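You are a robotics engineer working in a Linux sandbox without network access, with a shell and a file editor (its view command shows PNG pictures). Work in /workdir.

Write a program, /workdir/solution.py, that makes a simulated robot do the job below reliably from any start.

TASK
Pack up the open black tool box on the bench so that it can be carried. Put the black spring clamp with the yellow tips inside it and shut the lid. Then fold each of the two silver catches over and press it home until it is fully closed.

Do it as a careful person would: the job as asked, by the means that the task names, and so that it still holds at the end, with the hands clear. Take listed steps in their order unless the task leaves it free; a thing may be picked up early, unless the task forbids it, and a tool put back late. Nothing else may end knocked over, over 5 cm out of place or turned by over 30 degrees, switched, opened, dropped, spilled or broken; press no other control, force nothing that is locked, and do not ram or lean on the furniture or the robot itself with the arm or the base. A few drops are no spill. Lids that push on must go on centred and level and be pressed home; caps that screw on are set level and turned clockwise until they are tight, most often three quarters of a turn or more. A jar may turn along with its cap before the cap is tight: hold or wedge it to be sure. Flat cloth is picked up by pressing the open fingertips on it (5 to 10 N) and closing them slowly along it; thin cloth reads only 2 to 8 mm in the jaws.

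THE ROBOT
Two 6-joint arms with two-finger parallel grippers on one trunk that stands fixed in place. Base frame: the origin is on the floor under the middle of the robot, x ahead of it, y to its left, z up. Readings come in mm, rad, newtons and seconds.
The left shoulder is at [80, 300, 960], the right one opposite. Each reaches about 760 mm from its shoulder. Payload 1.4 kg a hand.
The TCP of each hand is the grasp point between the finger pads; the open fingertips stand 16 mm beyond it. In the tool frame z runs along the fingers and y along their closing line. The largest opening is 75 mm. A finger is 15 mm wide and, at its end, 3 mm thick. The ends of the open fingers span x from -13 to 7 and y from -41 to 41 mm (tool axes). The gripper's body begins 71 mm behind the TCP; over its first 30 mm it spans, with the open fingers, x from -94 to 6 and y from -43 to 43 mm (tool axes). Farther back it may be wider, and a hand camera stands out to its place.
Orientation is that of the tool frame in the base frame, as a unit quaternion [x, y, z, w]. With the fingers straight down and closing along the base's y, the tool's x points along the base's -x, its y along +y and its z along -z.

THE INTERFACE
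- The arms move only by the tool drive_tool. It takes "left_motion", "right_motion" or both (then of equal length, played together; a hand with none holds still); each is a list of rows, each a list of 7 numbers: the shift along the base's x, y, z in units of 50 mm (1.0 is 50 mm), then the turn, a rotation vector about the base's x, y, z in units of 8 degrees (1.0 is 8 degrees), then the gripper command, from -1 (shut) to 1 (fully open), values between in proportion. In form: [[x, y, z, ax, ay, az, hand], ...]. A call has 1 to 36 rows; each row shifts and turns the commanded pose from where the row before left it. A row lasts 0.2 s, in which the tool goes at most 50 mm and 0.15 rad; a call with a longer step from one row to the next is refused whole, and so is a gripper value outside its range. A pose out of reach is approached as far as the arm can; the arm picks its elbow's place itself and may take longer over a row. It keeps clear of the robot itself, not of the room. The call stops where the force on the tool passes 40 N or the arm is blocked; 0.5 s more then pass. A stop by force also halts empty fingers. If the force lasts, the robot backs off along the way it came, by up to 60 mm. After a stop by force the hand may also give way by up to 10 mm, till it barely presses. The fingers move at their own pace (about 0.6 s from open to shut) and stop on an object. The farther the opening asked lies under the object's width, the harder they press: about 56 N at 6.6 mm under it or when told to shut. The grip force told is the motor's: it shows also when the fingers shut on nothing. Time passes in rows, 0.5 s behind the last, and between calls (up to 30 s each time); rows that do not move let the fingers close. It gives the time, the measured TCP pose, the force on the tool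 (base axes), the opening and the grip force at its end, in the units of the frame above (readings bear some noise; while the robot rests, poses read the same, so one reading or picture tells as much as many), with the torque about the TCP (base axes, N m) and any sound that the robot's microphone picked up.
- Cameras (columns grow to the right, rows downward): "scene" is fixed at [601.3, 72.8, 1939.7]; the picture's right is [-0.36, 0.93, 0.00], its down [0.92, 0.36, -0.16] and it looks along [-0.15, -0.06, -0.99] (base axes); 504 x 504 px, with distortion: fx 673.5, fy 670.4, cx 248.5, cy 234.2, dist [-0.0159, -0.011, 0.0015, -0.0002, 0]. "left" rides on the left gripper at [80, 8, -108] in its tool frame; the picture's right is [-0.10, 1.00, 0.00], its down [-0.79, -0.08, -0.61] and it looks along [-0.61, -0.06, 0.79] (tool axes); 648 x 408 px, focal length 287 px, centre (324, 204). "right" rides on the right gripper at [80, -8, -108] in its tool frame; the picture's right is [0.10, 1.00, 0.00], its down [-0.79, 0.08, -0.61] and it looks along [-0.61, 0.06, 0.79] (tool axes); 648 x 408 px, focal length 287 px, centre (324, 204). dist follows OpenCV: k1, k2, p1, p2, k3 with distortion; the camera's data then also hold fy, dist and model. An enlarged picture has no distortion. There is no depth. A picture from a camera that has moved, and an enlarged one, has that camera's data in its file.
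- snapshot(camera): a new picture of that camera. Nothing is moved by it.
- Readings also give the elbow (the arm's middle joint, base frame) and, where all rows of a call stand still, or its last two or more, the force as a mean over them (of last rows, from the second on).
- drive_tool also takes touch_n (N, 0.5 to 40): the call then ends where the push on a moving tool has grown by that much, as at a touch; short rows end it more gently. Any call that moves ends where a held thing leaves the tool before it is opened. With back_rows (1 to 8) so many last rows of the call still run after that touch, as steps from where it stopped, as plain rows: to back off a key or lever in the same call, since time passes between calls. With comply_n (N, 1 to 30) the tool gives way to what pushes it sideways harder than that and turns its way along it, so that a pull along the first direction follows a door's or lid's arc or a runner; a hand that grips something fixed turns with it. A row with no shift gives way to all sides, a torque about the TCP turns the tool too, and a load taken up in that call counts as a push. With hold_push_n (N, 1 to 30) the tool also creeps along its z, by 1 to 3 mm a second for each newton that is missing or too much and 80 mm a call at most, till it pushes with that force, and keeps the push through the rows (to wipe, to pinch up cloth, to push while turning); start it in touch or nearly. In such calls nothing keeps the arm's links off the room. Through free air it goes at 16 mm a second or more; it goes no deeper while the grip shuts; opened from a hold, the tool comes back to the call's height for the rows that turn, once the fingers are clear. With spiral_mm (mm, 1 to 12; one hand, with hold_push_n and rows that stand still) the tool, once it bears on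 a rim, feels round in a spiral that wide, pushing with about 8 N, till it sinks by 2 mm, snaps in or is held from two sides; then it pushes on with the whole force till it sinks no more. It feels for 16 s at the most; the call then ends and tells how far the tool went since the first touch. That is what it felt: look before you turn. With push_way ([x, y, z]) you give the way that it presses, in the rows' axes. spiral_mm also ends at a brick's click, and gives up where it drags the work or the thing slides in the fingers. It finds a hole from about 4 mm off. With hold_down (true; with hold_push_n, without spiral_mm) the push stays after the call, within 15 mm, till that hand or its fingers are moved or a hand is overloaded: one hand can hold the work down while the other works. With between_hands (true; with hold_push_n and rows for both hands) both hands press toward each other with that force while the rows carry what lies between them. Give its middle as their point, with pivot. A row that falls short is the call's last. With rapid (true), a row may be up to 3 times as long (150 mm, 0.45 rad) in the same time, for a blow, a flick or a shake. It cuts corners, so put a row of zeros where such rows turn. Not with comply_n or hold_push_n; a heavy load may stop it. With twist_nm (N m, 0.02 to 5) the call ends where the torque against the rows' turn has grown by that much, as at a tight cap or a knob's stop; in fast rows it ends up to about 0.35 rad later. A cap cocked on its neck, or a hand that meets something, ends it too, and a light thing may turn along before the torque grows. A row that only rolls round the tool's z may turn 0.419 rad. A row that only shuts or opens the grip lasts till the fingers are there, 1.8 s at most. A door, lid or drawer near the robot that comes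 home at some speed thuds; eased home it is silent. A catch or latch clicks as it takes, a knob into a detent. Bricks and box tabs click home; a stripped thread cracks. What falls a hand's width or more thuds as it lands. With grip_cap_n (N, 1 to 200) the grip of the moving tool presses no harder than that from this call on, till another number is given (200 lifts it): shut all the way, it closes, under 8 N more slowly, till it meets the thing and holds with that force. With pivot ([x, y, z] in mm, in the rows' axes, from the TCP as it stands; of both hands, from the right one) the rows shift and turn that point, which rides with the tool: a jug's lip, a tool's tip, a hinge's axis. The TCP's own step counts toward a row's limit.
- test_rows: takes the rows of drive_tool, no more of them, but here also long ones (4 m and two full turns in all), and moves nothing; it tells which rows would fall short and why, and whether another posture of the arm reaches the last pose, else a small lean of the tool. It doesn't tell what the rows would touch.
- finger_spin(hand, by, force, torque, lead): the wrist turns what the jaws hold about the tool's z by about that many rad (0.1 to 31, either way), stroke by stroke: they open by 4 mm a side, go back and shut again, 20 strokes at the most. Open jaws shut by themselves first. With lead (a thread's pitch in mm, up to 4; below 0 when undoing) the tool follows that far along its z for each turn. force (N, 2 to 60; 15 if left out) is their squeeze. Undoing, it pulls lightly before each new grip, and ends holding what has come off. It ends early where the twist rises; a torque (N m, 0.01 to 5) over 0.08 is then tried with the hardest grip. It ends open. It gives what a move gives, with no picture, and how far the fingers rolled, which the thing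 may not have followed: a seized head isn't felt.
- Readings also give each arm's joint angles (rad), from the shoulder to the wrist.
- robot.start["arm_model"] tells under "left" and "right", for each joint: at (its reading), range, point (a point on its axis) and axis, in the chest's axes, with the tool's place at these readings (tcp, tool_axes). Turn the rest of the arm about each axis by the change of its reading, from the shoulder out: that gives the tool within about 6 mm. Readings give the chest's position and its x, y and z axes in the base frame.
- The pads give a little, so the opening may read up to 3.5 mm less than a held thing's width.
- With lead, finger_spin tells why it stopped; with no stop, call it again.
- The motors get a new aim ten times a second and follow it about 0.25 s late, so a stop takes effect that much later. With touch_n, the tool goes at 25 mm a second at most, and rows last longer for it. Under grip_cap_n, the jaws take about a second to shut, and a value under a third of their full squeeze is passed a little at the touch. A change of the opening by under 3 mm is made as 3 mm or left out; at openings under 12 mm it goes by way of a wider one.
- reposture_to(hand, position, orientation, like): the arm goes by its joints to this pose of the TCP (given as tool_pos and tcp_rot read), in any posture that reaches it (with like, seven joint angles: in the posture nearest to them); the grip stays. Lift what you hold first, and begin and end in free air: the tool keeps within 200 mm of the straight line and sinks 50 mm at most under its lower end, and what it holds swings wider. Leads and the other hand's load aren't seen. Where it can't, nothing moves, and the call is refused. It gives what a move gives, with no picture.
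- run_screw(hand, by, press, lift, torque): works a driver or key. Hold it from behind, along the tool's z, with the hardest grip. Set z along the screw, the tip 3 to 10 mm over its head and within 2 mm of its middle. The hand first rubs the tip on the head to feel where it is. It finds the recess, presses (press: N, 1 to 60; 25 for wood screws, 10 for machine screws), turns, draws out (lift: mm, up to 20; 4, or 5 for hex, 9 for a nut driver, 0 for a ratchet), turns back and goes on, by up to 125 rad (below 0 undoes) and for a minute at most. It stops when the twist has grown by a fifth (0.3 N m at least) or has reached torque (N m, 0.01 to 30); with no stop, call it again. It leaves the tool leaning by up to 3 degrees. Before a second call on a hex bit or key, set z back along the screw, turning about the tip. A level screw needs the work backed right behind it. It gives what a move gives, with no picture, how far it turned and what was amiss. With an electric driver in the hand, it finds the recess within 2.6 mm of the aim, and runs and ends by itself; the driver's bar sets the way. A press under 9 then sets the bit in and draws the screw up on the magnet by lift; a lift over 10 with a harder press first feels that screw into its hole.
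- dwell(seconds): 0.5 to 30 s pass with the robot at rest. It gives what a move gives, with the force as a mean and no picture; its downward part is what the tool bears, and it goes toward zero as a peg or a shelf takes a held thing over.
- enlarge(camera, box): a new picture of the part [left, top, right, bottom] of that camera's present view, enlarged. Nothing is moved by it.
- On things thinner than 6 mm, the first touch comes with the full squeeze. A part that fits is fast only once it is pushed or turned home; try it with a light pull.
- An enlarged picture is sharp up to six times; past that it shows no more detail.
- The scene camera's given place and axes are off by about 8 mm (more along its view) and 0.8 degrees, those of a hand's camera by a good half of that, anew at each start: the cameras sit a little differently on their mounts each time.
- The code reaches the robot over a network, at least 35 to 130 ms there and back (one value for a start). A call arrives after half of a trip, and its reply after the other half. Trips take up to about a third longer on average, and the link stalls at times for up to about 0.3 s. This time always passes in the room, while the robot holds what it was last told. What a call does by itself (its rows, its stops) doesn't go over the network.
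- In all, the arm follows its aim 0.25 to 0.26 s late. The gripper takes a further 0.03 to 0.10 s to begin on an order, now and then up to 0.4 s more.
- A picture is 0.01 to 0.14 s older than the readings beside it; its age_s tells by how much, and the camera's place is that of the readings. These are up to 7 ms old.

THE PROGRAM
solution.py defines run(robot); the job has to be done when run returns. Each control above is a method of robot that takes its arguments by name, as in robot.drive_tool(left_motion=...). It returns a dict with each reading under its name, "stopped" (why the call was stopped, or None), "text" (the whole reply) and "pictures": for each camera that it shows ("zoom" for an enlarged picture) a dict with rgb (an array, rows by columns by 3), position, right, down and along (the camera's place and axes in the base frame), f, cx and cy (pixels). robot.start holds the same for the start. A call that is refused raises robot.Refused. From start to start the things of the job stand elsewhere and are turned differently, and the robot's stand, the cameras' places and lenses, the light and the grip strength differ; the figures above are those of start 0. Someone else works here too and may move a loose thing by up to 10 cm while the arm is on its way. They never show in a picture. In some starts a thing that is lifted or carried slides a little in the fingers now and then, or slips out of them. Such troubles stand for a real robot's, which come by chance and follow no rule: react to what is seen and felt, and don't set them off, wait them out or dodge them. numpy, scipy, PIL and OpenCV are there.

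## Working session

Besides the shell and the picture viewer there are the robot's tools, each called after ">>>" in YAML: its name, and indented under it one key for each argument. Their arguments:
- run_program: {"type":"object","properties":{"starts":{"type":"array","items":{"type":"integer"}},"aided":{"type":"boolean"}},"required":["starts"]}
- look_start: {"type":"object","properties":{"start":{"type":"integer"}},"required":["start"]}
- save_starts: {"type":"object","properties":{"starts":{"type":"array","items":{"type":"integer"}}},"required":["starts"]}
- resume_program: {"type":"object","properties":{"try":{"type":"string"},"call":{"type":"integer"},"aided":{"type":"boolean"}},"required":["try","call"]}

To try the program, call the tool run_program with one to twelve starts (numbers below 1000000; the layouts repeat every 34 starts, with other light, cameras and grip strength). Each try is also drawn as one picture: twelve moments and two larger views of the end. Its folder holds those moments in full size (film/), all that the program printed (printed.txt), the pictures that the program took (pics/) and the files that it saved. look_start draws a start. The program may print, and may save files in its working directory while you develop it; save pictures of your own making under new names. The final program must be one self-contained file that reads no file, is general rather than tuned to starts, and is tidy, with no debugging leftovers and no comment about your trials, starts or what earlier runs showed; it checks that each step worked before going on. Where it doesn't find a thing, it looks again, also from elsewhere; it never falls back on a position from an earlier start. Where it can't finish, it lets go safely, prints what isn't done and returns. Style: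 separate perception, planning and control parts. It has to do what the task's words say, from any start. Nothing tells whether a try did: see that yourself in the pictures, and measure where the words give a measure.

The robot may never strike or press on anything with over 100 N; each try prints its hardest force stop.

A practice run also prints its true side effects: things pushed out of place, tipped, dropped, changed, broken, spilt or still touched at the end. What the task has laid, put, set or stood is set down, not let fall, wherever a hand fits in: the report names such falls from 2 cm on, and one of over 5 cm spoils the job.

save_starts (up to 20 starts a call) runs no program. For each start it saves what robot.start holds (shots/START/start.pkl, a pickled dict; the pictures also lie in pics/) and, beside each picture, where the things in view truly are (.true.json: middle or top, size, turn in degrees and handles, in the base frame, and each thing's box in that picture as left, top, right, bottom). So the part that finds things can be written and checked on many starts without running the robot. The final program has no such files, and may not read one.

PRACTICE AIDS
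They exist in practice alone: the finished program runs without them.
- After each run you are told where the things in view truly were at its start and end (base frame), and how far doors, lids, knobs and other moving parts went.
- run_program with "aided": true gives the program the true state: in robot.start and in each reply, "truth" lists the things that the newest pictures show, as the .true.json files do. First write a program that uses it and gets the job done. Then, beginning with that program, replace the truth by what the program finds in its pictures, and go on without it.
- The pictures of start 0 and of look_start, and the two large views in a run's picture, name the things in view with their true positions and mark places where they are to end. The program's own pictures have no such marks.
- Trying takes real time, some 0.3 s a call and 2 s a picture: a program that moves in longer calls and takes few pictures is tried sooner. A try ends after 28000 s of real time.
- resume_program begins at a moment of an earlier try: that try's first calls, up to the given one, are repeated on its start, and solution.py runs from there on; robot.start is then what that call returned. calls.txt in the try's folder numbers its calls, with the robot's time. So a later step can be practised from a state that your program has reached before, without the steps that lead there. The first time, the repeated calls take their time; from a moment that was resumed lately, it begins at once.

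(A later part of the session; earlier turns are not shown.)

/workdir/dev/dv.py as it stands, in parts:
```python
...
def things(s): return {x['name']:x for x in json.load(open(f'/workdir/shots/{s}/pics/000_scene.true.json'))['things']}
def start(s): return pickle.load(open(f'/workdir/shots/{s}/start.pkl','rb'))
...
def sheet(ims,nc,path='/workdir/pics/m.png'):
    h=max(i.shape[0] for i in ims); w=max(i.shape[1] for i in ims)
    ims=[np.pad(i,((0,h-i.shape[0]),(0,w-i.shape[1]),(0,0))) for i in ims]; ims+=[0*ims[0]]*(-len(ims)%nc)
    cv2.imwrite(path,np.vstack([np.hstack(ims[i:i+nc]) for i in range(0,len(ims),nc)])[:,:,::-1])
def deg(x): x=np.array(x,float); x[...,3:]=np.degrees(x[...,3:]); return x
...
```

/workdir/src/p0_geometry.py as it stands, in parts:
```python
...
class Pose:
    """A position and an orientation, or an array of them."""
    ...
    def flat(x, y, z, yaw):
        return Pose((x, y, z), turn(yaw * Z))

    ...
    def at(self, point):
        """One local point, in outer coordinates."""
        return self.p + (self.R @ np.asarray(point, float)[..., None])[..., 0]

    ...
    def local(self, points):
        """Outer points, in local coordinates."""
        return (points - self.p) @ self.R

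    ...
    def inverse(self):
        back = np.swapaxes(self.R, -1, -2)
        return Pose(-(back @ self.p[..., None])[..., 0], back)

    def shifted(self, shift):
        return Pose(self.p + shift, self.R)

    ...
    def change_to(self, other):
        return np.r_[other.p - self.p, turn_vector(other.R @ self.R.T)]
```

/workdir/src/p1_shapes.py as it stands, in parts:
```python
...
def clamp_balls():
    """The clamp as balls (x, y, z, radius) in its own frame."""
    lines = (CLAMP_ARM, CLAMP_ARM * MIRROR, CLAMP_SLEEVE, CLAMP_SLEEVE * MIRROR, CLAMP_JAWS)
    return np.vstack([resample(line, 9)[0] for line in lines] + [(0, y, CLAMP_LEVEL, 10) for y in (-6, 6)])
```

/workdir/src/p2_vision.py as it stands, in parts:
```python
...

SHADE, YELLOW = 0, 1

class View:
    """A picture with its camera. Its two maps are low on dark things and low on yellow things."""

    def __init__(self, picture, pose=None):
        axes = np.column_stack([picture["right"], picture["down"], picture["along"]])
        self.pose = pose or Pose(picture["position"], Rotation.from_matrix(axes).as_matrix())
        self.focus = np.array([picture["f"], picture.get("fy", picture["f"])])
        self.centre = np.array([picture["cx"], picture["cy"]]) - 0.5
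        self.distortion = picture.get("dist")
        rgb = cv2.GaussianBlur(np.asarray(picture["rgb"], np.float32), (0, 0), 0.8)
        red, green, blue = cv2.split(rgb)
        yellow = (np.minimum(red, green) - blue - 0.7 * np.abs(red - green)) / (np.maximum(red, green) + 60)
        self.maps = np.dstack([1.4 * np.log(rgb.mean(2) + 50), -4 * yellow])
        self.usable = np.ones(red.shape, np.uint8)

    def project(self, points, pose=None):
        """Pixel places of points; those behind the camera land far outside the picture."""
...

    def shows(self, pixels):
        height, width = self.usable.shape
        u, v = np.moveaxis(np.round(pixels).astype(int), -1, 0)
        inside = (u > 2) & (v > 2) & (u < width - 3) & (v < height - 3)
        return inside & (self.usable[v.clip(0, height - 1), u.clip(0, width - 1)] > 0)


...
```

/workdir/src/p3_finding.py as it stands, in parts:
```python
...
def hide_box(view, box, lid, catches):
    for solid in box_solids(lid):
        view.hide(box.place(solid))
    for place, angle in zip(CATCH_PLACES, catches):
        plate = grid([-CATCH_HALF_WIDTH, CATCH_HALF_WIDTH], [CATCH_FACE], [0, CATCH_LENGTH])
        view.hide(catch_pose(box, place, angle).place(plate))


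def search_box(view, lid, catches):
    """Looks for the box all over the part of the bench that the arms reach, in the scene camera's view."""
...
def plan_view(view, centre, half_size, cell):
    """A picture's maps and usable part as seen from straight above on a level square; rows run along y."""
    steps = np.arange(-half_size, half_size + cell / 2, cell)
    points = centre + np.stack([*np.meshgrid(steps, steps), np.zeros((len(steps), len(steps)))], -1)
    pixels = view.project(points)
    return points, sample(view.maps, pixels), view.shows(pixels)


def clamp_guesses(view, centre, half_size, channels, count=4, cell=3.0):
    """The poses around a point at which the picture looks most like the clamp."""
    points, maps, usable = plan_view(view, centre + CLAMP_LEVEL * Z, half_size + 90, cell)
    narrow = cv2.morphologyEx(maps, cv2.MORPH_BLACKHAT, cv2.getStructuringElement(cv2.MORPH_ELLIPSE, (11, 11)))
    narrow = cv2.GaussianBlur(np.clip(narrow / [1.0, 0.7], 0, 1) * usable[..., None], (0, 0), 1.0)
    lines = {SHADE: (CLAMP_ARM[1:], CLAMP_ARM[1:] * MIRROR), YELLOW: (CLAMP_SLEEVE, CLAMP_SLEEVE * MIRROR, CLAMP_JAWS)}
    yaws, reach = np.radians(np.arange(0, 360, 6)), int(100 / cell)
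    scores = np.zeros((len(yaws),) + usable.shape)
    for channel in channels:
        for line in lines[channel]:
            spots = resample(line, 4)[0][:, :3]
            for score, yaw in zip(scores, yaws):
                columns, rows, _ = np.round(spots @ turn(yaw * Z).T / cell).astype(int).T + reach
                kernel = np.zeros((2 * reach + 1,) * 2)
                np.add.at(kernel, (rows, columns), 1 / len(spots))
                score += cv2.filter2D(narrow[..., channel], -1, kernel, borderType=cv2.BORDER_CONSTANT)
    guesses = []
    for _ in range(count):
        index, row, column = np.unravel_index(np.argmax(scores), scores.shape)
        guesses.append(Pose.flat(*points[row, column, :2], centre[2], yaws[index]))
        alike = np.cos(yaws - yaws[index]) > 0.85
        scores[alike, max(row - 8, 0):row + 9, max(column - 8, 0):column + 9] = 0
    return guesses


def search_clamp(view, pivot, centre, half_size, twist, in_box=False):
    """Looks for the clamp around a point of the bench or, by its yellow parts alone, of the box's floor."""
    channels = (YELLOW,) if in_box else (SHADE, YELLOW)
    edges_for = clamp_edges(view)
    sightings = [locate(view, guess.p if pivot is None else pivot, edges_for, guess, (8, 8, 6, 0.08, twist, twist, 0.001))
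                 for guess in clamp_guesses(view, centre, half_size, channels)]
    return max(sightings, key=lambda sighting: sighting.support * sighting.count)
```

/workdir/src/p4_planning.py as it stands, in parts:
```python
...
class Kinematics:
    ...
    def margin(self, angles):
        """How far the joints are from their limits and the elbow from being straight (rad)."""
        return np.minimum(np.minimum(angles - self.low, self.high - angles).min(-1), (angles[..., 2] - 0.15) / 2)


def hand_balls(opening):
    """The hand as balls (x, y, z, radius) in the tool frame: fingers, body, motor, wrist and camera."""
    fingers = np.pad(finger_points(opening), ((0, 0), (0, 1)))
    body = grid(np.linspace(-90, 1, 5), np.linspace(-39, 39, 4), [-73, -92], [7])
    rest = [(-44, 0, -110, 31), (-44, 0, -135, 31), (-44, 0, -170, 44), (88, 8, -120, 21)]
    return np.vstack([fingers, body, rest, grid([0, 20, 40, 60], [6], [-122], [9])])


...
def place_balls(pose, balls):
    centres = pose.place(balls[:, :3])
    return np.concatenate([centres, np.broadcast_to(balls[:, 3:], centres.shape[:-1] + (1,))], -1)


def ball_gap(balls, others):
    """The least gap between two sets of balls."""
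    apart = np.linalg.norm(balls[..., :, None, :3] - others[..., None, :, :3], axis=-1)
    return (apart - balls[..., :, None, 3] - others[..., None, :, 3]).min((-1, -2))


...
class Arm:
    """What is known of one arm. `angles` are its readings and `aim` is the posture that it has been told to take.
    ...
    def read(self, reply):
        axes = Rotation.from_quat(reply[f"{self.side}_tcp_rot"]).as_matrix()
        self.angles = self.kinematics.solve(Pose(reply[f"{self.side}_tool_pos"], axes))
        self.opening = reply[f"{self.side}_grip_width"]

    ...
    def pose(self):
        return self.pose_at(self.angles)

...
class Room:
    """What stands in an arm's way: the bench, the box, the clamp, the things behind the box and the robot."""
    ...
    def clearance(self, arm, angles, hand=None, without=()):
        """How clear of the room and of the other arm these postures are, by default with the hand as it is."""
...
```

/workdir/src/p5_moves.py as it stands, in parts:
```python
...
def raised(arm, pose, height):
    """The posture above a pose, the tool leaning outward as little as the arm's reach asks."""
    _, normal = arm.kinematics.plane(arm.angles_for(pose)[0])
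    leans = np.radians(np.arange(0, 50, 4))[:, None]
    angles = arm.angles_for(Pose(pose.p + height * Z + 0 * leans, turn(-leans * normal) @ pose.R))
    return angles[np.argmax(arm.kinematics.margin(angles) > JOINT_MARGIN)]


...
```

```bash
cd /workdir; cat src/p5_moves.py; cat dev/t.py
```

```text
def best_first(scores, count):
    """The indices of the highest finite scores."""
    order = np.argsort(-scores)[:count]
    return order[np.isfinite(scores[order])]


def ease(arm, angles):
    """A score for postures: higher away from the joints' limits, and minus infinity too near to them."""
    margin = arm.kinematics.margin(angles)
    return np.where(margin > JOINT_MARGIN, np.minimum(np.degrees(margin), 10.0), -np.inf)


def plan_look(room, arm, target, distance, way):
    """A posture from which the hand's camera sees a point over its fingers, looking about along `way`."""
    axes = any_tool_axes(10)
    sights = axes @ arm.mount.R @ unit((0, -0.25, 1))
    angles = arm.angles_for(Pose(target - distance * sights - axes @ arm.mount.p, axes))
    scores = ease(arm, angles) + 60 * dot(sights, unit(way)) - np.linalg.norm(angles - arm.angles, axis=1)
    for index in best_first(scores, 400):
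        if room.clearance(arm, angles[index], hand_balls(FULL_OPENING)) > TRAVEL_CLEARANCE + 10:
            return angles[index]
    raise Unfinished(f"the {arm.side} hand finds no place to look from")


def raised(arm, pose, height):
    """The posture above a pose, the tool leaning outward as little as the arm's reach asks."""
    _, normal = arm.kinematics.plane(arm.angles_for(pose)[0])
    leans = np.radians(np.arange(0, 50, 4))[:, None]
    angles = arm.angles_for(Pose(pose.p + height * Z + 0 * leans, turn(-leans * normal) @ pose.R))
    return angles[np.argmax(arm.kinematics.margin(angles) > JOINT_MARGIN)]


# Places to grip the clamp: x, y, heading of the closing line, width, half the span of the contacts, opening, merit.
GRIPS = np.array([(16, 0, 90, 53, 20, 75, 0), (58, 0, 90, 17, 0, 42, -9),
                  (-25, 24.5, 75, 14, 0, 40, -4), (-25, -24.5, 105, 14, 0, 40, -4),
                  (-48, 34, 81, 21, 3, 46, -5), (-48, -34, 99, 21, 3, 46, -5),
                  (-66, 37.5, 83, 16, 0, 42, -8), (-66, -37.5, 97, 16, 0, 42, -8)], float)
PAD_MIDDLE, TIP_HEIGHT = -2.0, 1.5


class Grasp:
    """A way to take the clamp: down at `wide` with the fingers open, then at `snug` with them nearly shut."""

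    def __init__(self, grip, wide, snug, clamp):
        self.width, self.opening = grip[3], grip[5]
        self.wide, self.snug, self.held = wide, snug, snug.inverse() @ clamp

    def above(self, arm, height):
        """The posture on the way in that lies this far off, halfway between straight up and straight back."""
        return raised(arm, self.wide.shifted(height * (unit(Z - self.wide.R[:, 2]) - Z)), height)


def hand_at_bench(axes, spot, opening):
    """Hand poses with a spot of the clamp between the pads and the lowest fingertip just above the bench."""
    lowest = ((finger_points(opening) - PAD_MIDDLE * X) @ axes[:, 2].T).min(0)
    along = (CLAMP_LEVEL + lowest - TIP_HEIGHT) / axes[:, 2, 2]
    return Pose(spot - PAD_MIDDLE * axes[..., 0] - along[:, None] * axes[..., 2], axes), FINGERTIP[2] - along


def grasp_options(room, arm, grip, litter):
    """Scored grasps at one place of the clamp. A hand that closes askew turns the clamp by that much."""
    x, y, heading, width, span, opening, merit = grip
    skew, flip, lean, pitch = grid(np.arange(-30, 31, 7.5) if span < 10 else [0], [0, 180], np.arange(-28, 29, 4),
                                   np.arange(-56, 57, 7)).T
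    yaws = np.degrees(room.clamp.yaw) + heading - 90 + skew + flip
    axes = Rotation.from_euler("ZXY", np.c_[yaws, lean, 180 + pitch], degrees=True).as_matrix()
    spot = room.clamp.at((x, y, CLAMP_LEVEL))
    (wide, _), (snug, depth) = hand_at_bench(axes, spot, opening), hand_at_bench(axes, spot, width + 8)
    depth -= span * np.abs(np.sin(np.radians(lean)))
    angles = arm.angles_for(wide)
    scores = (merit + 0.7 * ease(arm, angles) - (0.25 + span / 40) * np.abs(lean) - 0.12 * np.abs(skew)
              - 0.05 * np.abs(pitch) - 0.5 * np.linalg.norm(angles - arm.angles) ** 0 + np.where(depth > 4, 0, -np.inf))
    chosen = best_first(scores, 120)
    turned = turn(np.radians(skew[chosen])[:, None] * Z)
    clamps = Pose(spot + turned @ (room.clamp.p - spot), turned @ room.clamp.R)
    fingers, own = place_balls(wide[chosen], hand_balls(opening)), clamp_balls()
    beside = ball_gap(fingers, place_balls(room.clamp, own))
    around = room.clearance(arm, angles[chosen], hand_balls(opening), without=("bench", "clamp"))
    over = room.gap(arm.balls(angles[chosen], hand_balls(opening)[len(finger_points(opening)):]), without=("clamp",))
    swept = room.gap(place_balls(clamps, own), without=("bench", "clamp")) - room.gap(place_balls(room.clamp, own), ("bench", "clamp")).clip(None, 10)
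    scores = (scores[chosen] + np.minimum(beside, 9) + 0.4 * np.minimum(np.minimum(around, over), 20)
              + 1.5 * np.minimum(ball_gap(fingers, litter), 8) + np.minimum(ball_gap(place_balls(clamps, own), litter), 0))
    fit = (beside > 3) & (around > 6) & (over > 8) & (swept > -1)
    return [(score, Grasp(grip, wide[index], snug[index], clamps[rank]))
            for rank, (index, score) in enumerate(zip(chosen, scores)) if fit[rank]]


def plan_grasp(room, arm, litter):
    """The best grasp from which the clamp can also be laid in the box; `litter` is what else lies near it."""
    options = sorted((option for grip in GRIPS for option in grasp_options(room, arm, grip, litter)),
                     key=lambda option: -option[0])
    best_score, best, tried = -np.inf, None, 0
    for score, grasp in options:
        if score < best_score or (best and tried > 25):
            break
        way_in = np.array([grasp.above(arm, height) for height in (20, 45, 70)])
        if (np.isfinite(ease(arm, way_in)).all()
                and (room.clearance(arm, way_in, hand_balls(grasp.opening), without=("clamp",)) > 6).all()):
            tried += 1
            cost, _, _ = plan_laying(room, arm, grasp.held, grasp.width)
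            if score - cost > best_score:
                best_score, best = score - cost, grasp
    if best is None:
        raise Unfinished("the clamp lies where the hand cannot take it")
    best.score = best_score
    return best


def plan_laying(room, arm, held, width):
    """Where to lay the held clamp in the box: a cost, the hand's pose there and its posture over the rim."""
    tilts = np.vstack([[0, 0, 0]] + [np.radians(tilt) * turn(heading * Z) @ X for tilt in (7, 14, 24)
                                     for heading in np.arange(8) * np.pi / 4])
    x, y, yaw, tilt = grid(np.arange(-110, 61, 24), [-20, 5, 30], np.arange(24) * np.pi / 12, range(len(tilts))).T
    tilts = tilts[tilt.astype(int)]
    axes = turn(tilts) @ turn(yaw[:, None] * Z)
    load = place_balls(held, clamp_balls())
    lowest = np.vstack([clamp_balls()[:, :3], held.local(finger_points(width))]) @ axes[:, 2].T
    lowest[:len(load)] -= CLAMP_LEVEL
    hands = room.box @ Pose(np.c_[x, y, BOX_FLOOR - lowest.min(0)], axes) @ held.inverse()
    angles = arm.angles_for(hands)
    walls = np.abs(Pose(np.c_[x, y, 0 * x], axes).place([(-85, 47, 12), (-85, -47, 12), (69, 0, 12)])[..., :2]).max(1)
    room_left = (np.array([BOX_HALF_LENGTH, BOX_HALF_WIDTH]) - BOX_TAPER - BOX_WALL - walls).min(1)
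    costs = (0.5 * (10 - ease(arm, angles)) + 0.4 * np.degrees(np.linalg.norm(tilts, axis=1))
             + 0.3 * np.maximum(28 - room_left, 0) + 0.5 * np.linalg.norm(angles - arm.angles, axis=1))
    chosen = best_first(-costs, 250)
    hand = np.vstack([hand_balls(min(width + 20, FULL_OPENING)), load])
    gaps = room.clearance(arm, angles[chosen], hand, without=("bench", "clamp"))
    costs = np.where(gaps > 10, costs[chosen] + 0.3 * np.maximum(28 - gaps, 0), np.inf)
    for rank in best_first(-costs, 20):
        pose = hands[chosen[rank]]
        entry = raised(arm, pose, BOX_HEIGHT + 40)
        way = between(angles[chosen[rank]], entry, 0.1)
        if np.isfinite(ease(arm, entry)) and (room.clearance(arm, way, hand, without=("bench", "clamp")) > 10).all():
            return costs[rank], pose, entry
    return np.inf, None, None


def plan_straddle(room, arm):
    """Hand poses that take the lid's near end between the open fingers and go down with it; the first and
    the last lie beside the box."""
    axes = np.column_stack([Y, Z, X])
    best_score, best = -np.inf, None
    for reach, flip in grid([175, 155, 135], [1, -1]):
        inside = Pose((14 - LID_HALF_LENGTH, reach, LID_HEIGHT / 2 + 1), axes * [flip, flip, 1])
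        last = np.degrees((FULL_OPENING / 2 - inside.p[2] + 18) / reach)
        poses = [lid_pose(room.box, angle) @ inside for angle in np.linspace(room.lid, last, 20)]
        back = -55 * room.box.R[:, 0]
        poses = [poses[0].shifted(back), *poses, poses[-1].shifted(back)]
        angles = np.array([arm.angles_for(pose) for pose in poses])
        score = ease(arm, angles).min() + reach / 20
        if score > best_score and room.clearance(arm, angles, hand_balls(FULL_OPENING), without=("lid",)).min() > 2:
            best_score, best = score, poses
    if best is None:
        raise Unfinished("the lid is out of reach")
    return best


def plan_touch(room, arm, stages, way):
    """The tool's axes for taking the shut fingertips through stages, pointing along `way` as well as can be.

    A stage is a place of the fingertips, the room as it then is and the names of the parts that they may touch.
    """
    axes = any_tool_axes(7.5)
    axes = axes[axes[..., 2] @ way > 0.4]
    postures = [arm.angles_for(Pose(tip - axes @ FINGERTIP, axes)) for tip, _, _ in stages]
    scores = 40 * axes[..., 2] @ way + np.min([ease(arm, angles) for angles in postures], axis=0)
    chosen = best_first(scores, 600)
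    hand = hand_balls(0)
    behind = hand[hand[:, 2] < -5]
    gaps = np.min([np.minimum(room.clearance(arm, angles[chosen], hand, touched), room.clearance(arm, angles[chosen], behind) + 4)
                   for angles, (_, room, touched) in zip(postures, stages)], axis=0)
    for rank in best_first(np.where(gaps > 5, scores[chosen] + 0.6 * np.minimum(gaps, 14), -np.inf), 1):
        return axes[chosen[rank]]
    raise Unfinished(f"the {arm.side} fingertips do not reach their place")
from dv import *
def tclamp(t): return Pose.flat(*t['handles'][0][:2],860,np.radians(t['yaw']))@Pose((43,0,0))
def pen(box): return place_balls(box,np.array([(160,y,9,9) for y in range(125,250,8)],float))
for s in range(34):
    st=start(s); T=things(s); arms=[Arm(st,'left'),Arm(st,'right')]; L=arms[0]
    arms[1].angles=np.radians([-20,-10,90,85,0,0]); room=Room(arms,Pose((*T['tool box']['centre'][:2],860.))); room.clamp=tclamp(T['spring clamp'])
    t=time.time(); L.angles=plan_look(room,L,room.box.at((0,100,80)),450,(.3,-1,-.6))
    try: g=plan_grasp(room,L,pen(room.box))
    except Unfinished as e: print(s,e); continue
    c,p,en=plan_laying(room,L,g.held,g.width); cl=g.snug@g.held; lay=room.box.inverse()@p@g.held
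    print(s,room.clamp.p[:2].round(),round(np.degrees(room.clamp.yaw)),'site',g.held.inverse().p[:2].round(),'lean',round(np.degrees(np.arcsin(g.snug.R[2,1]))),'tilt',round(np.degrees(np.arccos(-g.snug.R[2,2]))),'skew',round((np.degrees(cl.yaw-room.clamp.yaw)+180)%360-180),'score',round(g.score,1),'lay',round(c,1),lay.p[:2],round(np.degrees(lay.yaw)),round(np.degrees(np.arccos(min(1,lay.R[2,2])))),round(time.time()-t,1))
```

```bash
cd /workdir; cat dev/old_control.py dev/e4.py dev/dv.py dev/fake.py build.sh
```

```text
# ================================================================================ control

class Arm:
    """One arm: `pose` is where it reads itself to be, `aim` where it has been told to be."""

    def __init__(self, start, side):
        self.side, self.kinematics = side, Kinematics(start, side)
        self.read(start)
        self.aim, self.grip = self.pose, FULL_OPENING
        self.mount = self.pose.inverse() @ View(start["pictures"][side]).pose
        self.load = np.zeros((0, 4))

    def read(self, reply):
        axes = Rotation.from_quat(reply[f"{self.side}_tcp_rot"]).as_matrix()
        self.pose = Pose(reply[f"{self.side}_tool_pos"], axes)
        self.angles = self.kinematics.solve(self.pose)
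        self.opening = reply[f"{self.side}_grip_width"]
        self.force = np.array(reply[f"{self.side}_force"])

    def balls(self, angles, opening=None):
        """The arm, its hand and its load as balls, in the given postures."""
        hand = np.vstack([hand_balls(max(self.opening, self.grip) if opening is None else opening), self.load])
        return np.concatenate([place_balls(self.kinematics.forward(angles), hand),
                               link_balls(self.kinematics, angles)], -2)

    def row(self, first, last):
        change = first.change_to(last)
        return [*map(float, change[:3] / 50), *map(float, np.degrees(change[3:]) / 8), 2 * self.grip / FULL_OPENING - 1]


def pace(paths, speed):
    """Cuts equally long lists of poses into rows of at most `speed` mm; gives the poses at the rows' ends."""
    changes = np.array([[a.change_to(b) for a, b in zip(path, path[1:])] for path in paths])
    sizes = np.maximum(np.linalg.norm(changes[..., :3], axis=-1), 300 * np.linalg.norm(changes[..., 3:], axis=-1))
    ends = np.r_[0, np.cumsum(sizes.max(0) + 1e-6)]
    times = np.interp(np.linspace(0, ends[-1], int(ends[-1] / speed) + 2)[1:], ends, np.arange(len(ends)))
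    legs = np.minimum(times.astype(int), len(ends) - 2)
    return [[path[leg].nudged(change[leg] * (time - leg)) for leg, time in zip(legs, times)]
            for path, change in zip(paths, changes)]


class Rig:
    """Both arms, and what has been heard."""

    def __init__(self, robot):
        self.robot = robot
        self.left, self.right = self.arms = Arm(robot.start, "left"), Arm(robot.start, "right")
        self.room = None
        self.clicks = 0

    def other(self, arm):
        return self.right if arm is self.left else self.left

    def clearance(self, arm, angles, without=(), opening=None):
        """How clear of the room and of the other arm these postures are."""
        balls, other = arm.balls(angles, opening), self.other(arm)
        return np.minimum(self.room.clearance(balls, without), ball_gap(balls[..., ::3, :], other.balls(other.angles)[::-3]) - 20)

    def drive(self, ways, speed, **options):
        """Takes the arms' aims through lists of poses at `speed` mm a row; tells what stopped them, if anything."""
        steps = dict(zip(ways, pace([[arm.aim, *way] for arm, way in ways.items()], speed)))
        while all(steps.values()):
            motion = {f"{arm.side}_motion": [arm.row(a, b) for a, b in zip([arm.aim, *poses], poses[:36])]
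                      for arm, poses in steps.items()}
            reply = self.robot.drive_tool(**motion, **options)
            self.clicks += reply["text"].count("click")
            for arm in self.arms:
                arm.read(reply)
            for arm, poses in steps.items():
                arm.aim = arm.pose if reply["stopped"] else poses[:36][-1]
                del poses[:36]
            if reply["stopped"]:
                return reply["stopped"]
        return None

    def set_grip(self, arm, opening, **options):
        arm.grip = float(opening)
        self.drive({arm: [arm.aim]}, 10, **options)

    def travel(self, arm, goal, speed=35):
        """Goes to a pose along a free route."""
        solver = arm.kinematics
        route = [solver.solve(arm.aim)]
        route += plan_route(solver, lambda angles: self.clearance(arm, angles), route[0], solver.solve(goal))
        for first, last in zip(route, route[1:]):
            stopped = self.drive({arm: list(solver.forward(between(first, last)))}, speed)
            if stopped:
                raise Unfinished(f"the {arm.side} arm was stopped on its way: {stopped}")

    def settle(self, arm, goal, tolerance=2.0, tries=4):
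        """Makes up for the joints' friction and sag."""
        for _ in range(tries):
            error = arm.pose.change_to(goal)
            if np.linalg.norm(error[:3]) < tolerance:
                break
            self.drive({arm: [arm.aim.nudged(error)]}, 15)
K=np.array([80,80,80,10,10,10.])
def run(robot):
    L=Arm(robot,'left'); A=Arm(robot,'right'); L.g=A.g=-1
    for a in (L,A): a.fk=FK(robot.start,a.side)
    bx,by,_=truth(robot.start,'tool box')['centre']
    jgo(A,[380,-230,1130],tool(65,50,0))
    for cx,RL,RR in ((-115,tool(65,-80,-70),tool(70,75,70)),(109,tool(70,-50,-75),tool(70,52,45))):
        bx,by,_=truth(L.r,'tool box')['centre']
        pl=np.array([bx+cx,by+122,1003])-RL[:,2]*16; pr=np.array([bx+cx-5,by-108,1010])-RR[:,2]*16
        jgo(L,[480,260,1040],tool(65,-40,-60)); jgo(A,[450,-220,1090],tool(70,45,60))
        jgo(L,pl+[-10,65,15],RL); jgo(A,pr+[-30,-60,40],RR)
        jgo(L,pl+[0,10,0],RL); settle(L,pl+[0,10,0],RL)
        jgo(A,pr+[0,-8,0],RR); settle(A,pr+[0,-8,0],RR)
        robot.enlarge(camera='left',box=[224,80,444,260])
        ref={a:(a.p+16*a.R[:,2],a.R.copy(),a.cp.copy(),a.cR.copy()) for a in (L,A)}
        def both(goal,step=8):
            rr={a:a.rows(a.cp,a.cR,*goal[a],step,0.04) for a in (L,A)}; n=max(len(v) for v in rr.values())
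            rr={a:[[x*len(v)/n for x in v[0][:6]]+[-1]]*n+[[0,0,0,0,0,0,-1]]*2 for a,v in rr.items()}
            r=robot.drive_tool(left_motion=rr[L],right_motion=rr[A])
            for a in (L,A): a.read(r); a.cp,a.cR=goal[a]
            return r
        for i in range(18):
            goal={}
            for a,n in ((L,-1),(A,1)):
                n=np.array([0,n,0.]); J=a.fk(a.q)[2]; tip=a.p+16*a.R[:,2]
                Jt=J.copy(); Jt[:3]+=np.cross(J[3:].T,0.016*a.R[:,2]).T
                e=ref[a][0]-tip; e-=n*(e@n)
                dq=Jt[:3].T@n*2/K+np.linalg.solve(Jt,np.r_[e*0.6/1000,0.3*logr(ref[a][1]@a.R.T)])
                qc=a.kin.ik(a.cp,a.cR)[0]; p0,R0,_=a.fk(qc); p1,R1,_=a.fk(qc+dq)
                goal[a]=(a.cp+p1-p0,R1@R0.T@a.cR)
            r=both(goal)
            print(2*i+2,'L',L.p+16*L.R[:,2]-ref[L][0],L.F,round(np.linalg.norm(L.cp-L.p)),'R',A.p+16*A.R[:,2]-ref[A][0],A.F,round(np.linalg.norm(A.cp-A.p)),state(r)[1:],truth(r,'tool box')['centre'][:2],r['stopped'],'click' in r['text'],[l for l in r['text'].split('\n') if not l.startswith(('left','right','chest','clock','truth'))])
            if i%4==3: robot.enlarge(camera='left',box=[224,80,444,260])
            if 'click' in r['text'] or r['stopped']: break
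        robot.enlarge(camera='left',box=[224,80,444,260])
        r=both({a:ref[a][2:] for a in (L,A)})
        jgo(L,pl+[-10,65,15],RL); jgo(A,pr+[-30,-60,40],RR)
import glob,json,pickle,time
exec(''.join(open(f).read() for f in sorted(glob.glob('/workdir/src/p*.py'))))
np.set_printoptions(precision=1,suppress=True,linewidth=200)
def loadpic(path):
    c=json.load(open(path.replace('.png','.json'))); c['rgb']=cv2.imread(path)[:,:,::-1].copy(); return c
def things(s): return {x['name']:x for x in json.load(open(f'/workdir/shots/{s}/pics/000_scene.true.json'))['things']}
def start(s): return pickle.load(open(f'/workdir/shots/{s}/start.pkl','rb'))
def draw(pic,view,edges,cam,sc=1.5,crop=None,text='',gamma=.6):
    im=cv2.resize((255*(pic['rgb']/255.)**gamma).astype(np.uint8),None,fx=sc,fy=sc,interpolation=cv2.INTER_CUBIC)
    px=view.project(edges.points,cam); ok=view.shows(px); e=edges[ok]; px=px[ok]
    if len(px):
      off,st=edge_offsets(view,e,px,e.normals(view,cam),3)
      for p,o,s in zip(px,off,st):
        cv2.circle(im,tuple(np.round(((p+.5)*sc-.5)*16).astype(int).tolist()),18,(0,255,0) if abs(o)<1.5 and s>.2 else (255,0,0),-1,cv2.LINE_AA,4)
    if crop is not None:
        x0,y0,x1,y1=[int(c*sc) for c in crop]; im=np.pad(im,((600,600),(600,600),(0,0)))[y0+600:y1+600,x0+600:x1+600].copy()
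    cv2.putText(im,text,(4,14),0,.45,(0,255,255)); return im
def sheet(ims,nc,path='/workdir/pics/m.png'):
    h=max(i.shape[0] for i in ims); w=max(i.shape[1] for i in ims)
    ims=[np.pad(i,((0,h-i.shape[0]),(0,w-i.shape[1]),(0,0))) for i in ims]; ims+=[0*ims[0]]*(-len(ims)%nc)
    cv2.imwrite(path,np.vstack([np.hstack(ims[i:i+nc]) for i in range(0,len(ims),nc)])[:,:,::-1])
def deg(x): x=np.array(x,float); x[...,3:]=np.degrees(x[...,3:]); return x
def loadlog(d):
    st,LOG=pickle.load(open(f'/workdir/runs/{d}/log.pkl','rb')); return st,LOG
def tr(e,name):
    for t in e['truth'] or []:
        if t['name']==name: return t
def true_box(st): return Pose((*tr(st,'tool box')['centre'][:2],860.))
def mounts(st,LOG):
    M={}
    for side in ('left','right'):
        fs=[]
        for e in LOG:
            if e['side']==side and e['w']>70:
                v=View(e['pic']); m=Pose(*e['pose']).inverse()@v.pose; ed=finger_edges(e['w'])
                fs.append(fit_model(v,lambda c:ed,m.nudged,[4,4,4,.007,.007,.007]))
        if fs:
            best=sorted(fs,key=lambda f:-f.support)[:3]; M[side]=(m.nudged(np.mean([f.x for f in best],0)),fs)
    return M
def hide_hand(v,hand,w):
    for side in (-1,1):
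        P=np.array([(x,side*(w/2+t*k),z) for z,low,t in FINGER for x in (low,7) for k in (0,1)]); v.hide(hand.place(P))
    v.hide(hand.place(grid([-96,7],[-55,55],[-64,-100])))
# kinematic stand-in for the robot: catches crashes and planning failures offline
import sys,pickle,json,numpy as np,time
from scipy.spatial.transform import Rotation as Ro
class Fake:
    class Refused(Exception): pass
    def __init__(s,n):
        s.start=pickle.load(open(f'/workdir/shots/{n}/start.pkl','rb'))
        s.start['truth']=json.load(open(f'/workdir/shots/{n}/pics/000_scene.true.json'))['things']; s.r=dict(s.start); s.r['stopped']=None; s.r['text']=''; s.rows=0
    def drive_tool(s,left_motion=None,right_motion=None,**k):
        for side,m in (('left',left_motion),('right',right_motion)):
            if m is None: continue
            assert len(m)<=36; s.rows+=len(m)
            for x in m:
                assert np.linalg.norm(x[:3])<=1 and np.linalg.norm(x[3:6])*np.radians(8)<=.15 and abs(x[6])<=1,x
                s.r[side+'_tool_pos']=np.array(s.r[side+'_tool_pos'])+50*np.array(x[:3])
                s.r[side+'_tcp_rot']=(Ro.from_rotvec(np.radians(8)*np.array(x[3:6]))*Ro.from_quat(s.r[side+'_tcp_rot'])).as_quat()
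                s.r[side+'_grip_width']=(x[6]+1)*37.5
        return dict(s.r)
    def snapshot(s,camera): return dict(s.r)
if __name__=='__main__':
    ns={}; exec(open('/workdir/solution.py').read(),ns)
    for n in sys.argv[1:]:
        t=time.time(); f=Fake(int(n)); ns['run'](f); print('rows',f.rows,time.time()-t)
#!/bin/bash
# usage: build.sh [extra dev files appended]
cd /workdir; cat src/p*.py "$@" > solution.py; python3 -c "import ast;ast.parse(open('solution.py').read())"
```

View /workdir/start0/pics/000_scene.png

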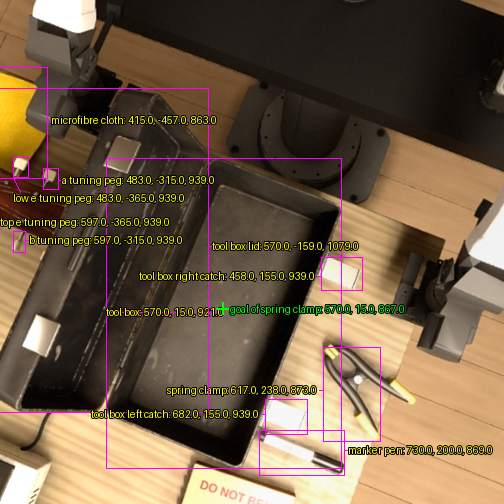

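```bash
cd /workdir; cat > dev/t2.py <<'EOF'
from dv import *
ims=[]
for s in range(0,34,3):
    st=start(s); ims.append(cv2.resize(st['pictures']['scene']['rgb'],(336,336),interpolation=cv2.INTER_AREA))
sheet(ims,4)
for s in range(34):
    st=start(s); T=things(s); arms=[Arm(st,'left'),Arm(st,'right')]
    room=Room(arms,Pose((*T['tool box']['centre'][:2],860.)))
    out=[]
    for a in arms:
        way=np.array([a.angles]+[raised(a,a.pose.shifted(-h/6*X),h) for h in (30,60,95,130)])
        out.append((a.pose.p[:2].round(),room.clearance(a,way,without=('bench','clutter')).round(),np.degrees(a.kinematics.margin(way)).min().round()))
    print(s,T['tool box']['centre'][:2],*out[0],*out[1])
print(sorted(T))
EOF
cd dev; python3 t2.py | awk 'NR<=14 || NR==35'
```

```text
0 [570.0, 15.0] [397. 303.] [ 57.  61.  74.  93. 113.] 6.0 [ 306. -302.] [71. 65. 66. 68. 69.] 5.0
1 [520.0, -85.0] [397. 303.] [104. 107. 108. 110. 113.] 6.0 [ 290. -375.] [34. 32. 37. 37. 37.] 4.0
2 [570.0, 15.0] [398. 300.] [ 53.  57.  71.  90. 111.] 6.0 [ 307. -302.] [70. 65. 66. 68. 68.] 5.0
3 [570.0, 15.0] [397. 303.] [ 57.  61.  74.  93. 113.] 6.0 [ 307. -300.] [68. 63. 64. 65. 65.] 5.0
4 [620.0, 15.0] [399. 300.] [ 54.  61.  80. 109. 113.] 6.0 [ 398. -300.] [68. 61. 61. 61. 63.] 6.0
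5 [520.0, -85.0] [396. 303.] [105. 107. 109. 110. 113.] 5.0 [ 293. -375.] [33. 32. 37. 36. 37.] 5.0
6 [570.0, -35.0] [398. 300.] [103. 106. 108. 109. 113.] 6.0 [ 307. -299.] [24. 18. 21. 23. 18.] 5.0
7 [620.0, 15.0] [397. 300.] [ 53.  60.  78. 107. 112.] 5.0 [ 398. -298.] [65. 58. 59. 58. 60.] 6.0
8 [520.0, -35.0] [399. 300.] [104. 107. 108. 110. 113.] 6.0 [ 307. -302.] [18. 13. 12. 12. 12.] 5.0
9 [570.0, 15.0] [394. 303.] [ 57.  63.  78.  97. 112.] 3.0 [ 306. -299.] [69. 63. 64. 66. 65.] 5.0
10 [570.0, -35.0] [398. 303.] [104. 106. 108. 109. 113.] 6.0 [ 303. -299.] [23. 17. 20. 22. 17.] 4.0
11 [570.0, -35.0] [396. 303.] [104. 107. 108. 109. 112.] 4.0 [ 306. -300.] [21. 16. 19. 21. 17.] 5.0
12 [520.0, -35.0] [398. 299.] [103. 105. 108. 110. 113.] 6.0 [ 303. -302.] [18. 13. 12. 12. 12.] 4.0
13 [620.0, 15.0] [399. 301.] [ 56.  64.  83. 109. 113.] 6.0 [ 399. -299.] [65. 58. 58. 58. 60.] 6.0
['a tuning peg', 'b tuning peg', 'cork neck rest', 'low e tuning peg', 'marker pen', 'microfibre cloth', 'spring clamp', 'tool box', 'tool box left catch', 'tool box lid', 'tool box right catch', 'top e tuning peg']
```

View /workdir/pics/m.png

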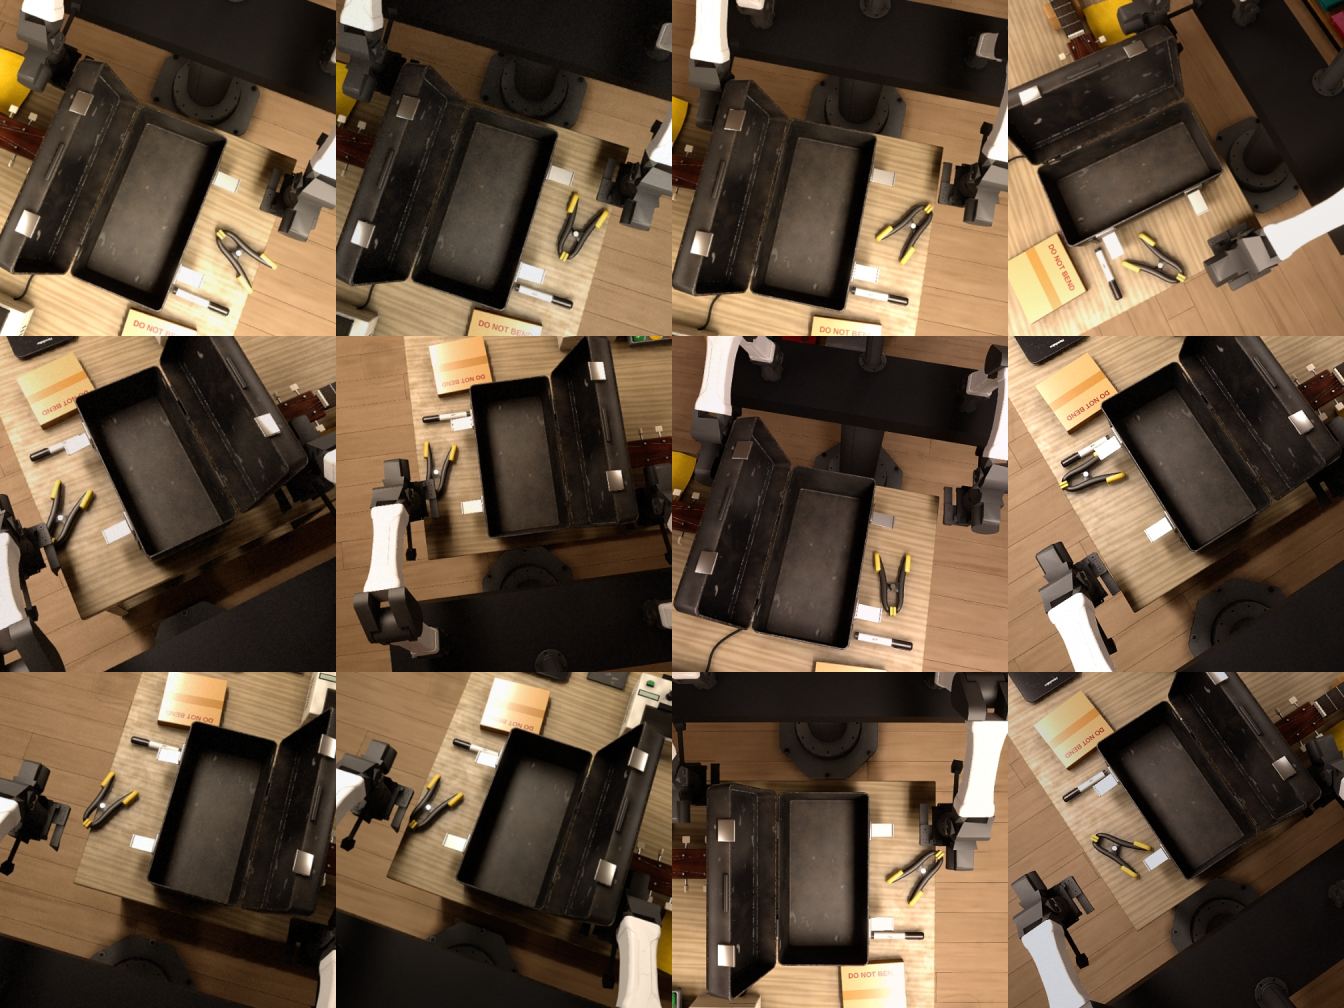

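```bash
cd /workdir; python3 - <<'EOF'
import re
p='src/p2_vision.py'; s=open(p).read()
s=s.replace('SHADE, YELLOW = 0, 1','SHADE, YELLOW, BLUE = 0, 1, 2')
s=s.replace('''"""A picture with its camera. Its two maps are low on dark things and low on yellow things."""''','''"""A picture with its camera. Its maps are low on dark things, low on yellow things and high on white things."""''')
s=s.replace("-4 * yellow])","-4 * yellow, np.log(blue + 30)])")
s=s.replace('''    def shows(self, pixels):''','''    def hide_balls(self, balls, margin):
        for ball, pixel, seen in zip(balls, self.project(balls[:, :3]), self.pose.local(balls[:, :3])):
            if seen[2] > ball[3] + margin:
                radius = self.focus[0] * (ball[3] + margin) * np.linalg.norm(seen) / seen[2] ** 2
                cv2.circle(self.usable, (int(pixel[0]), int(pixel[1])), int(min(radius, 2000)), 0, -1)

    def shows(self, pixels):''')
open(p,'w').write(s)
p='src/p3_finding.py'; s=open(p).read()
s=s.replace("np.clip(narrow / [1.0, 0.7], 0, 1)","np.clip(narrow[..., :2] / [1.0, 0.7], 0, 1)")
s+='''

def find_litter(view, clamp, half_size=160.0, cell=4.0):
    """Balls over whatever else stands out from the bench around the clamp."""
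    points, maps, usable = plan_view(view, clamp.p + 9 * Z, half_size, cell)
    white = (60 * (maps[..., BLUE] - 3)).clip(0, 255).astype(np.uint8)
    filled = np.where(usable, white, np.median(white[usable])).astype(np.uint8)
    contrast = (white - cv2.medianBlur(filled, 15).astype(float)) / 60
    marked = (usable & ((contrast > 0.25) | (contrast < -0.6))).astype(np.uint8)
    spots = points[cv2.erode(marked, np.ones((3, 3))) > 0]
    balls = np.pad(spots, ((0, 0), (0, 1)), constant_values=8.0)
    balls = balls[ball_gap(balls[:, None], place_balls(clamp, clamp_balls())) > -3]
    return balls[np.unique(np.round(balls[:, :2] / 7), axis=0, return_index=True)[1]]
'''
open(p,'w').write(s)
EOF
cat > dev/t2.py <<'EOF'
from dv import *
ims=[]
def tclamp(t): return Pose.flat(*t['handles'][0][:2],860,np.radians(t['yaw']))@Pose((43,0,0))
for s in range(0,34):
    st=start(s); T=things(s); pic=st['pictures']['scene']; v=View(pic); arms=[Arm(st,'left'),Arm(st,'right')]
    b=search_box(v,105,[100,100]); 
    v.pose=Pose(b.pose.p+b.twist@(v.pose.p-b.pose.p)+(860-b.pose.p[2])*Z,b.twist@v.pose.R); box=Pose((*b.pose.p[:2],860),b.pose.R)
    hide_box(v,box,105,[100,100])
    for a in arms: v.hide_balls(a.balls(a.angles,hand_balls(75)),12)
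    c=search_clamp(v,None,box.at((0,190,0)),260,0.001)
    tb=Pose((*T['tool box']['centre'][:2],860.)); e=(tb.inverse()@tclamp(T['spring clamp'])).change_to(box.inverse()@c.pose)
    lit=find_litter(v,c.pose)
    print(s,round(c.support,2),c.count,deg(e)[[0,1,2,5]],len(lit))
    im=pic['rgb'].copy(); im[v.usable==0]//=2; im=cv2.resize(im,None,fx=2,fy=2)
    for p in v.project(lit[:,:3]): cv2.circle(im,(int(2*p[0]+1),int(2*p[1]+1)),2,(255,0,0),-1)
    u,w=(2*v.project(c.pose.p)).astype(int); im=np.pad(im,((300,300),(300,300),(0,0)))[w+100:w+500,u+100:u+500]
    ims.append(cv2.resize(im,(220,220),interpolation=cv2.INTER_AREA))
sheet(ims,7)
EOF
cd dev; time python3 t2.py
```

```text
0 0.92 123 [-0.7 -0.   1.9 -0.2] 6
1 0.88 126 [ 1.9  1.9 -1.1 -0.1] 34
2 0.95 73 [ 0.3  1.8 -0.4  0.1] 22
3 0.94 111 [-0.2  1.5  0.2  0.7] 7
4 0.98 77 [ 0.6 -0.3 -0.1  0.3] 6
5 0.97 130 [-1.   0.1  0.3  0.4] 9
6 0.96 122 [-1.1  0.9  1.5 -0.6] 6
7 0.95 122 [ 1.   0.3 -1.2  0.1] 11
8 0.9 113 [ 1.6  0.7 -1.  -0.8] 28
9 0.95 120 [-0.2  1.1  0.6 -0.1] 10
10 0.95 125 [0.9 0.7 0.9 0.7] 8
11 0.88 108 [ 1.2 -0.3  1.1 -0.4] 18
12 0.91 107 [ 1.3  1.8 -3.1 -0.8] 44
13 0.97 120 [ 0.1 -0.7  0.1 -0.2] 8
14 0.87 74 [ 2.9  1.  -1.4  0.5] 1
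15 0.97 95 [-1.4  0.   0.4  0.4] 32
16 0.92 125 [ 0.3 -0.  -1.1  0.5] 11
17 0.91 83 [ 3.2  0.7 -1.9 -0.2] 37
18 0.95 128 [-1.5  0.7 -3.6 -0.2] 19
19 0.89 127 [ 1.7  1.3 -0.5 -0.7] 14
20 0.96 120 [ 0.2 -1.4  1.1  0. ] 0
21 0.91 86 [ 0.7  3.1  1.3 -0.8] 40
22 0.97 67 [ 0.4  0.4 -0.7  0.7] 18
23 0.95 127 [-1.  -0.1  1.3 -0.6] 30
24 0.96 127 [-0.2  1.1  1.1 -0.7] 10
25 0.93 121 [-1.3  0.6  0.4 -0.3] 0
26 0.91 87 [-0.7  1.5  1.4  0.2] 21
27 0.96 117 [-0.3  2.5  0.8 -1. ] 24
28 0.95 112 [0.4 2.  0.9 0.4] 9
29 0.92 125 [ 0.7 -1.3  1.2  0.8] 12
30 0.96 127 [-0.1  1.3  0.6 -0.7] 8
31 0.9 116 [ 1.   0.2 -0.4  0.2] 22
32 0.98 120 [-1.2  0.8  0.5  0.2] 11
33 0.97 116 [ 1.   0.  -0.8 -0.1] 0
real	0m59.183s
user	0m55.323s
sys	0m5.116s
```

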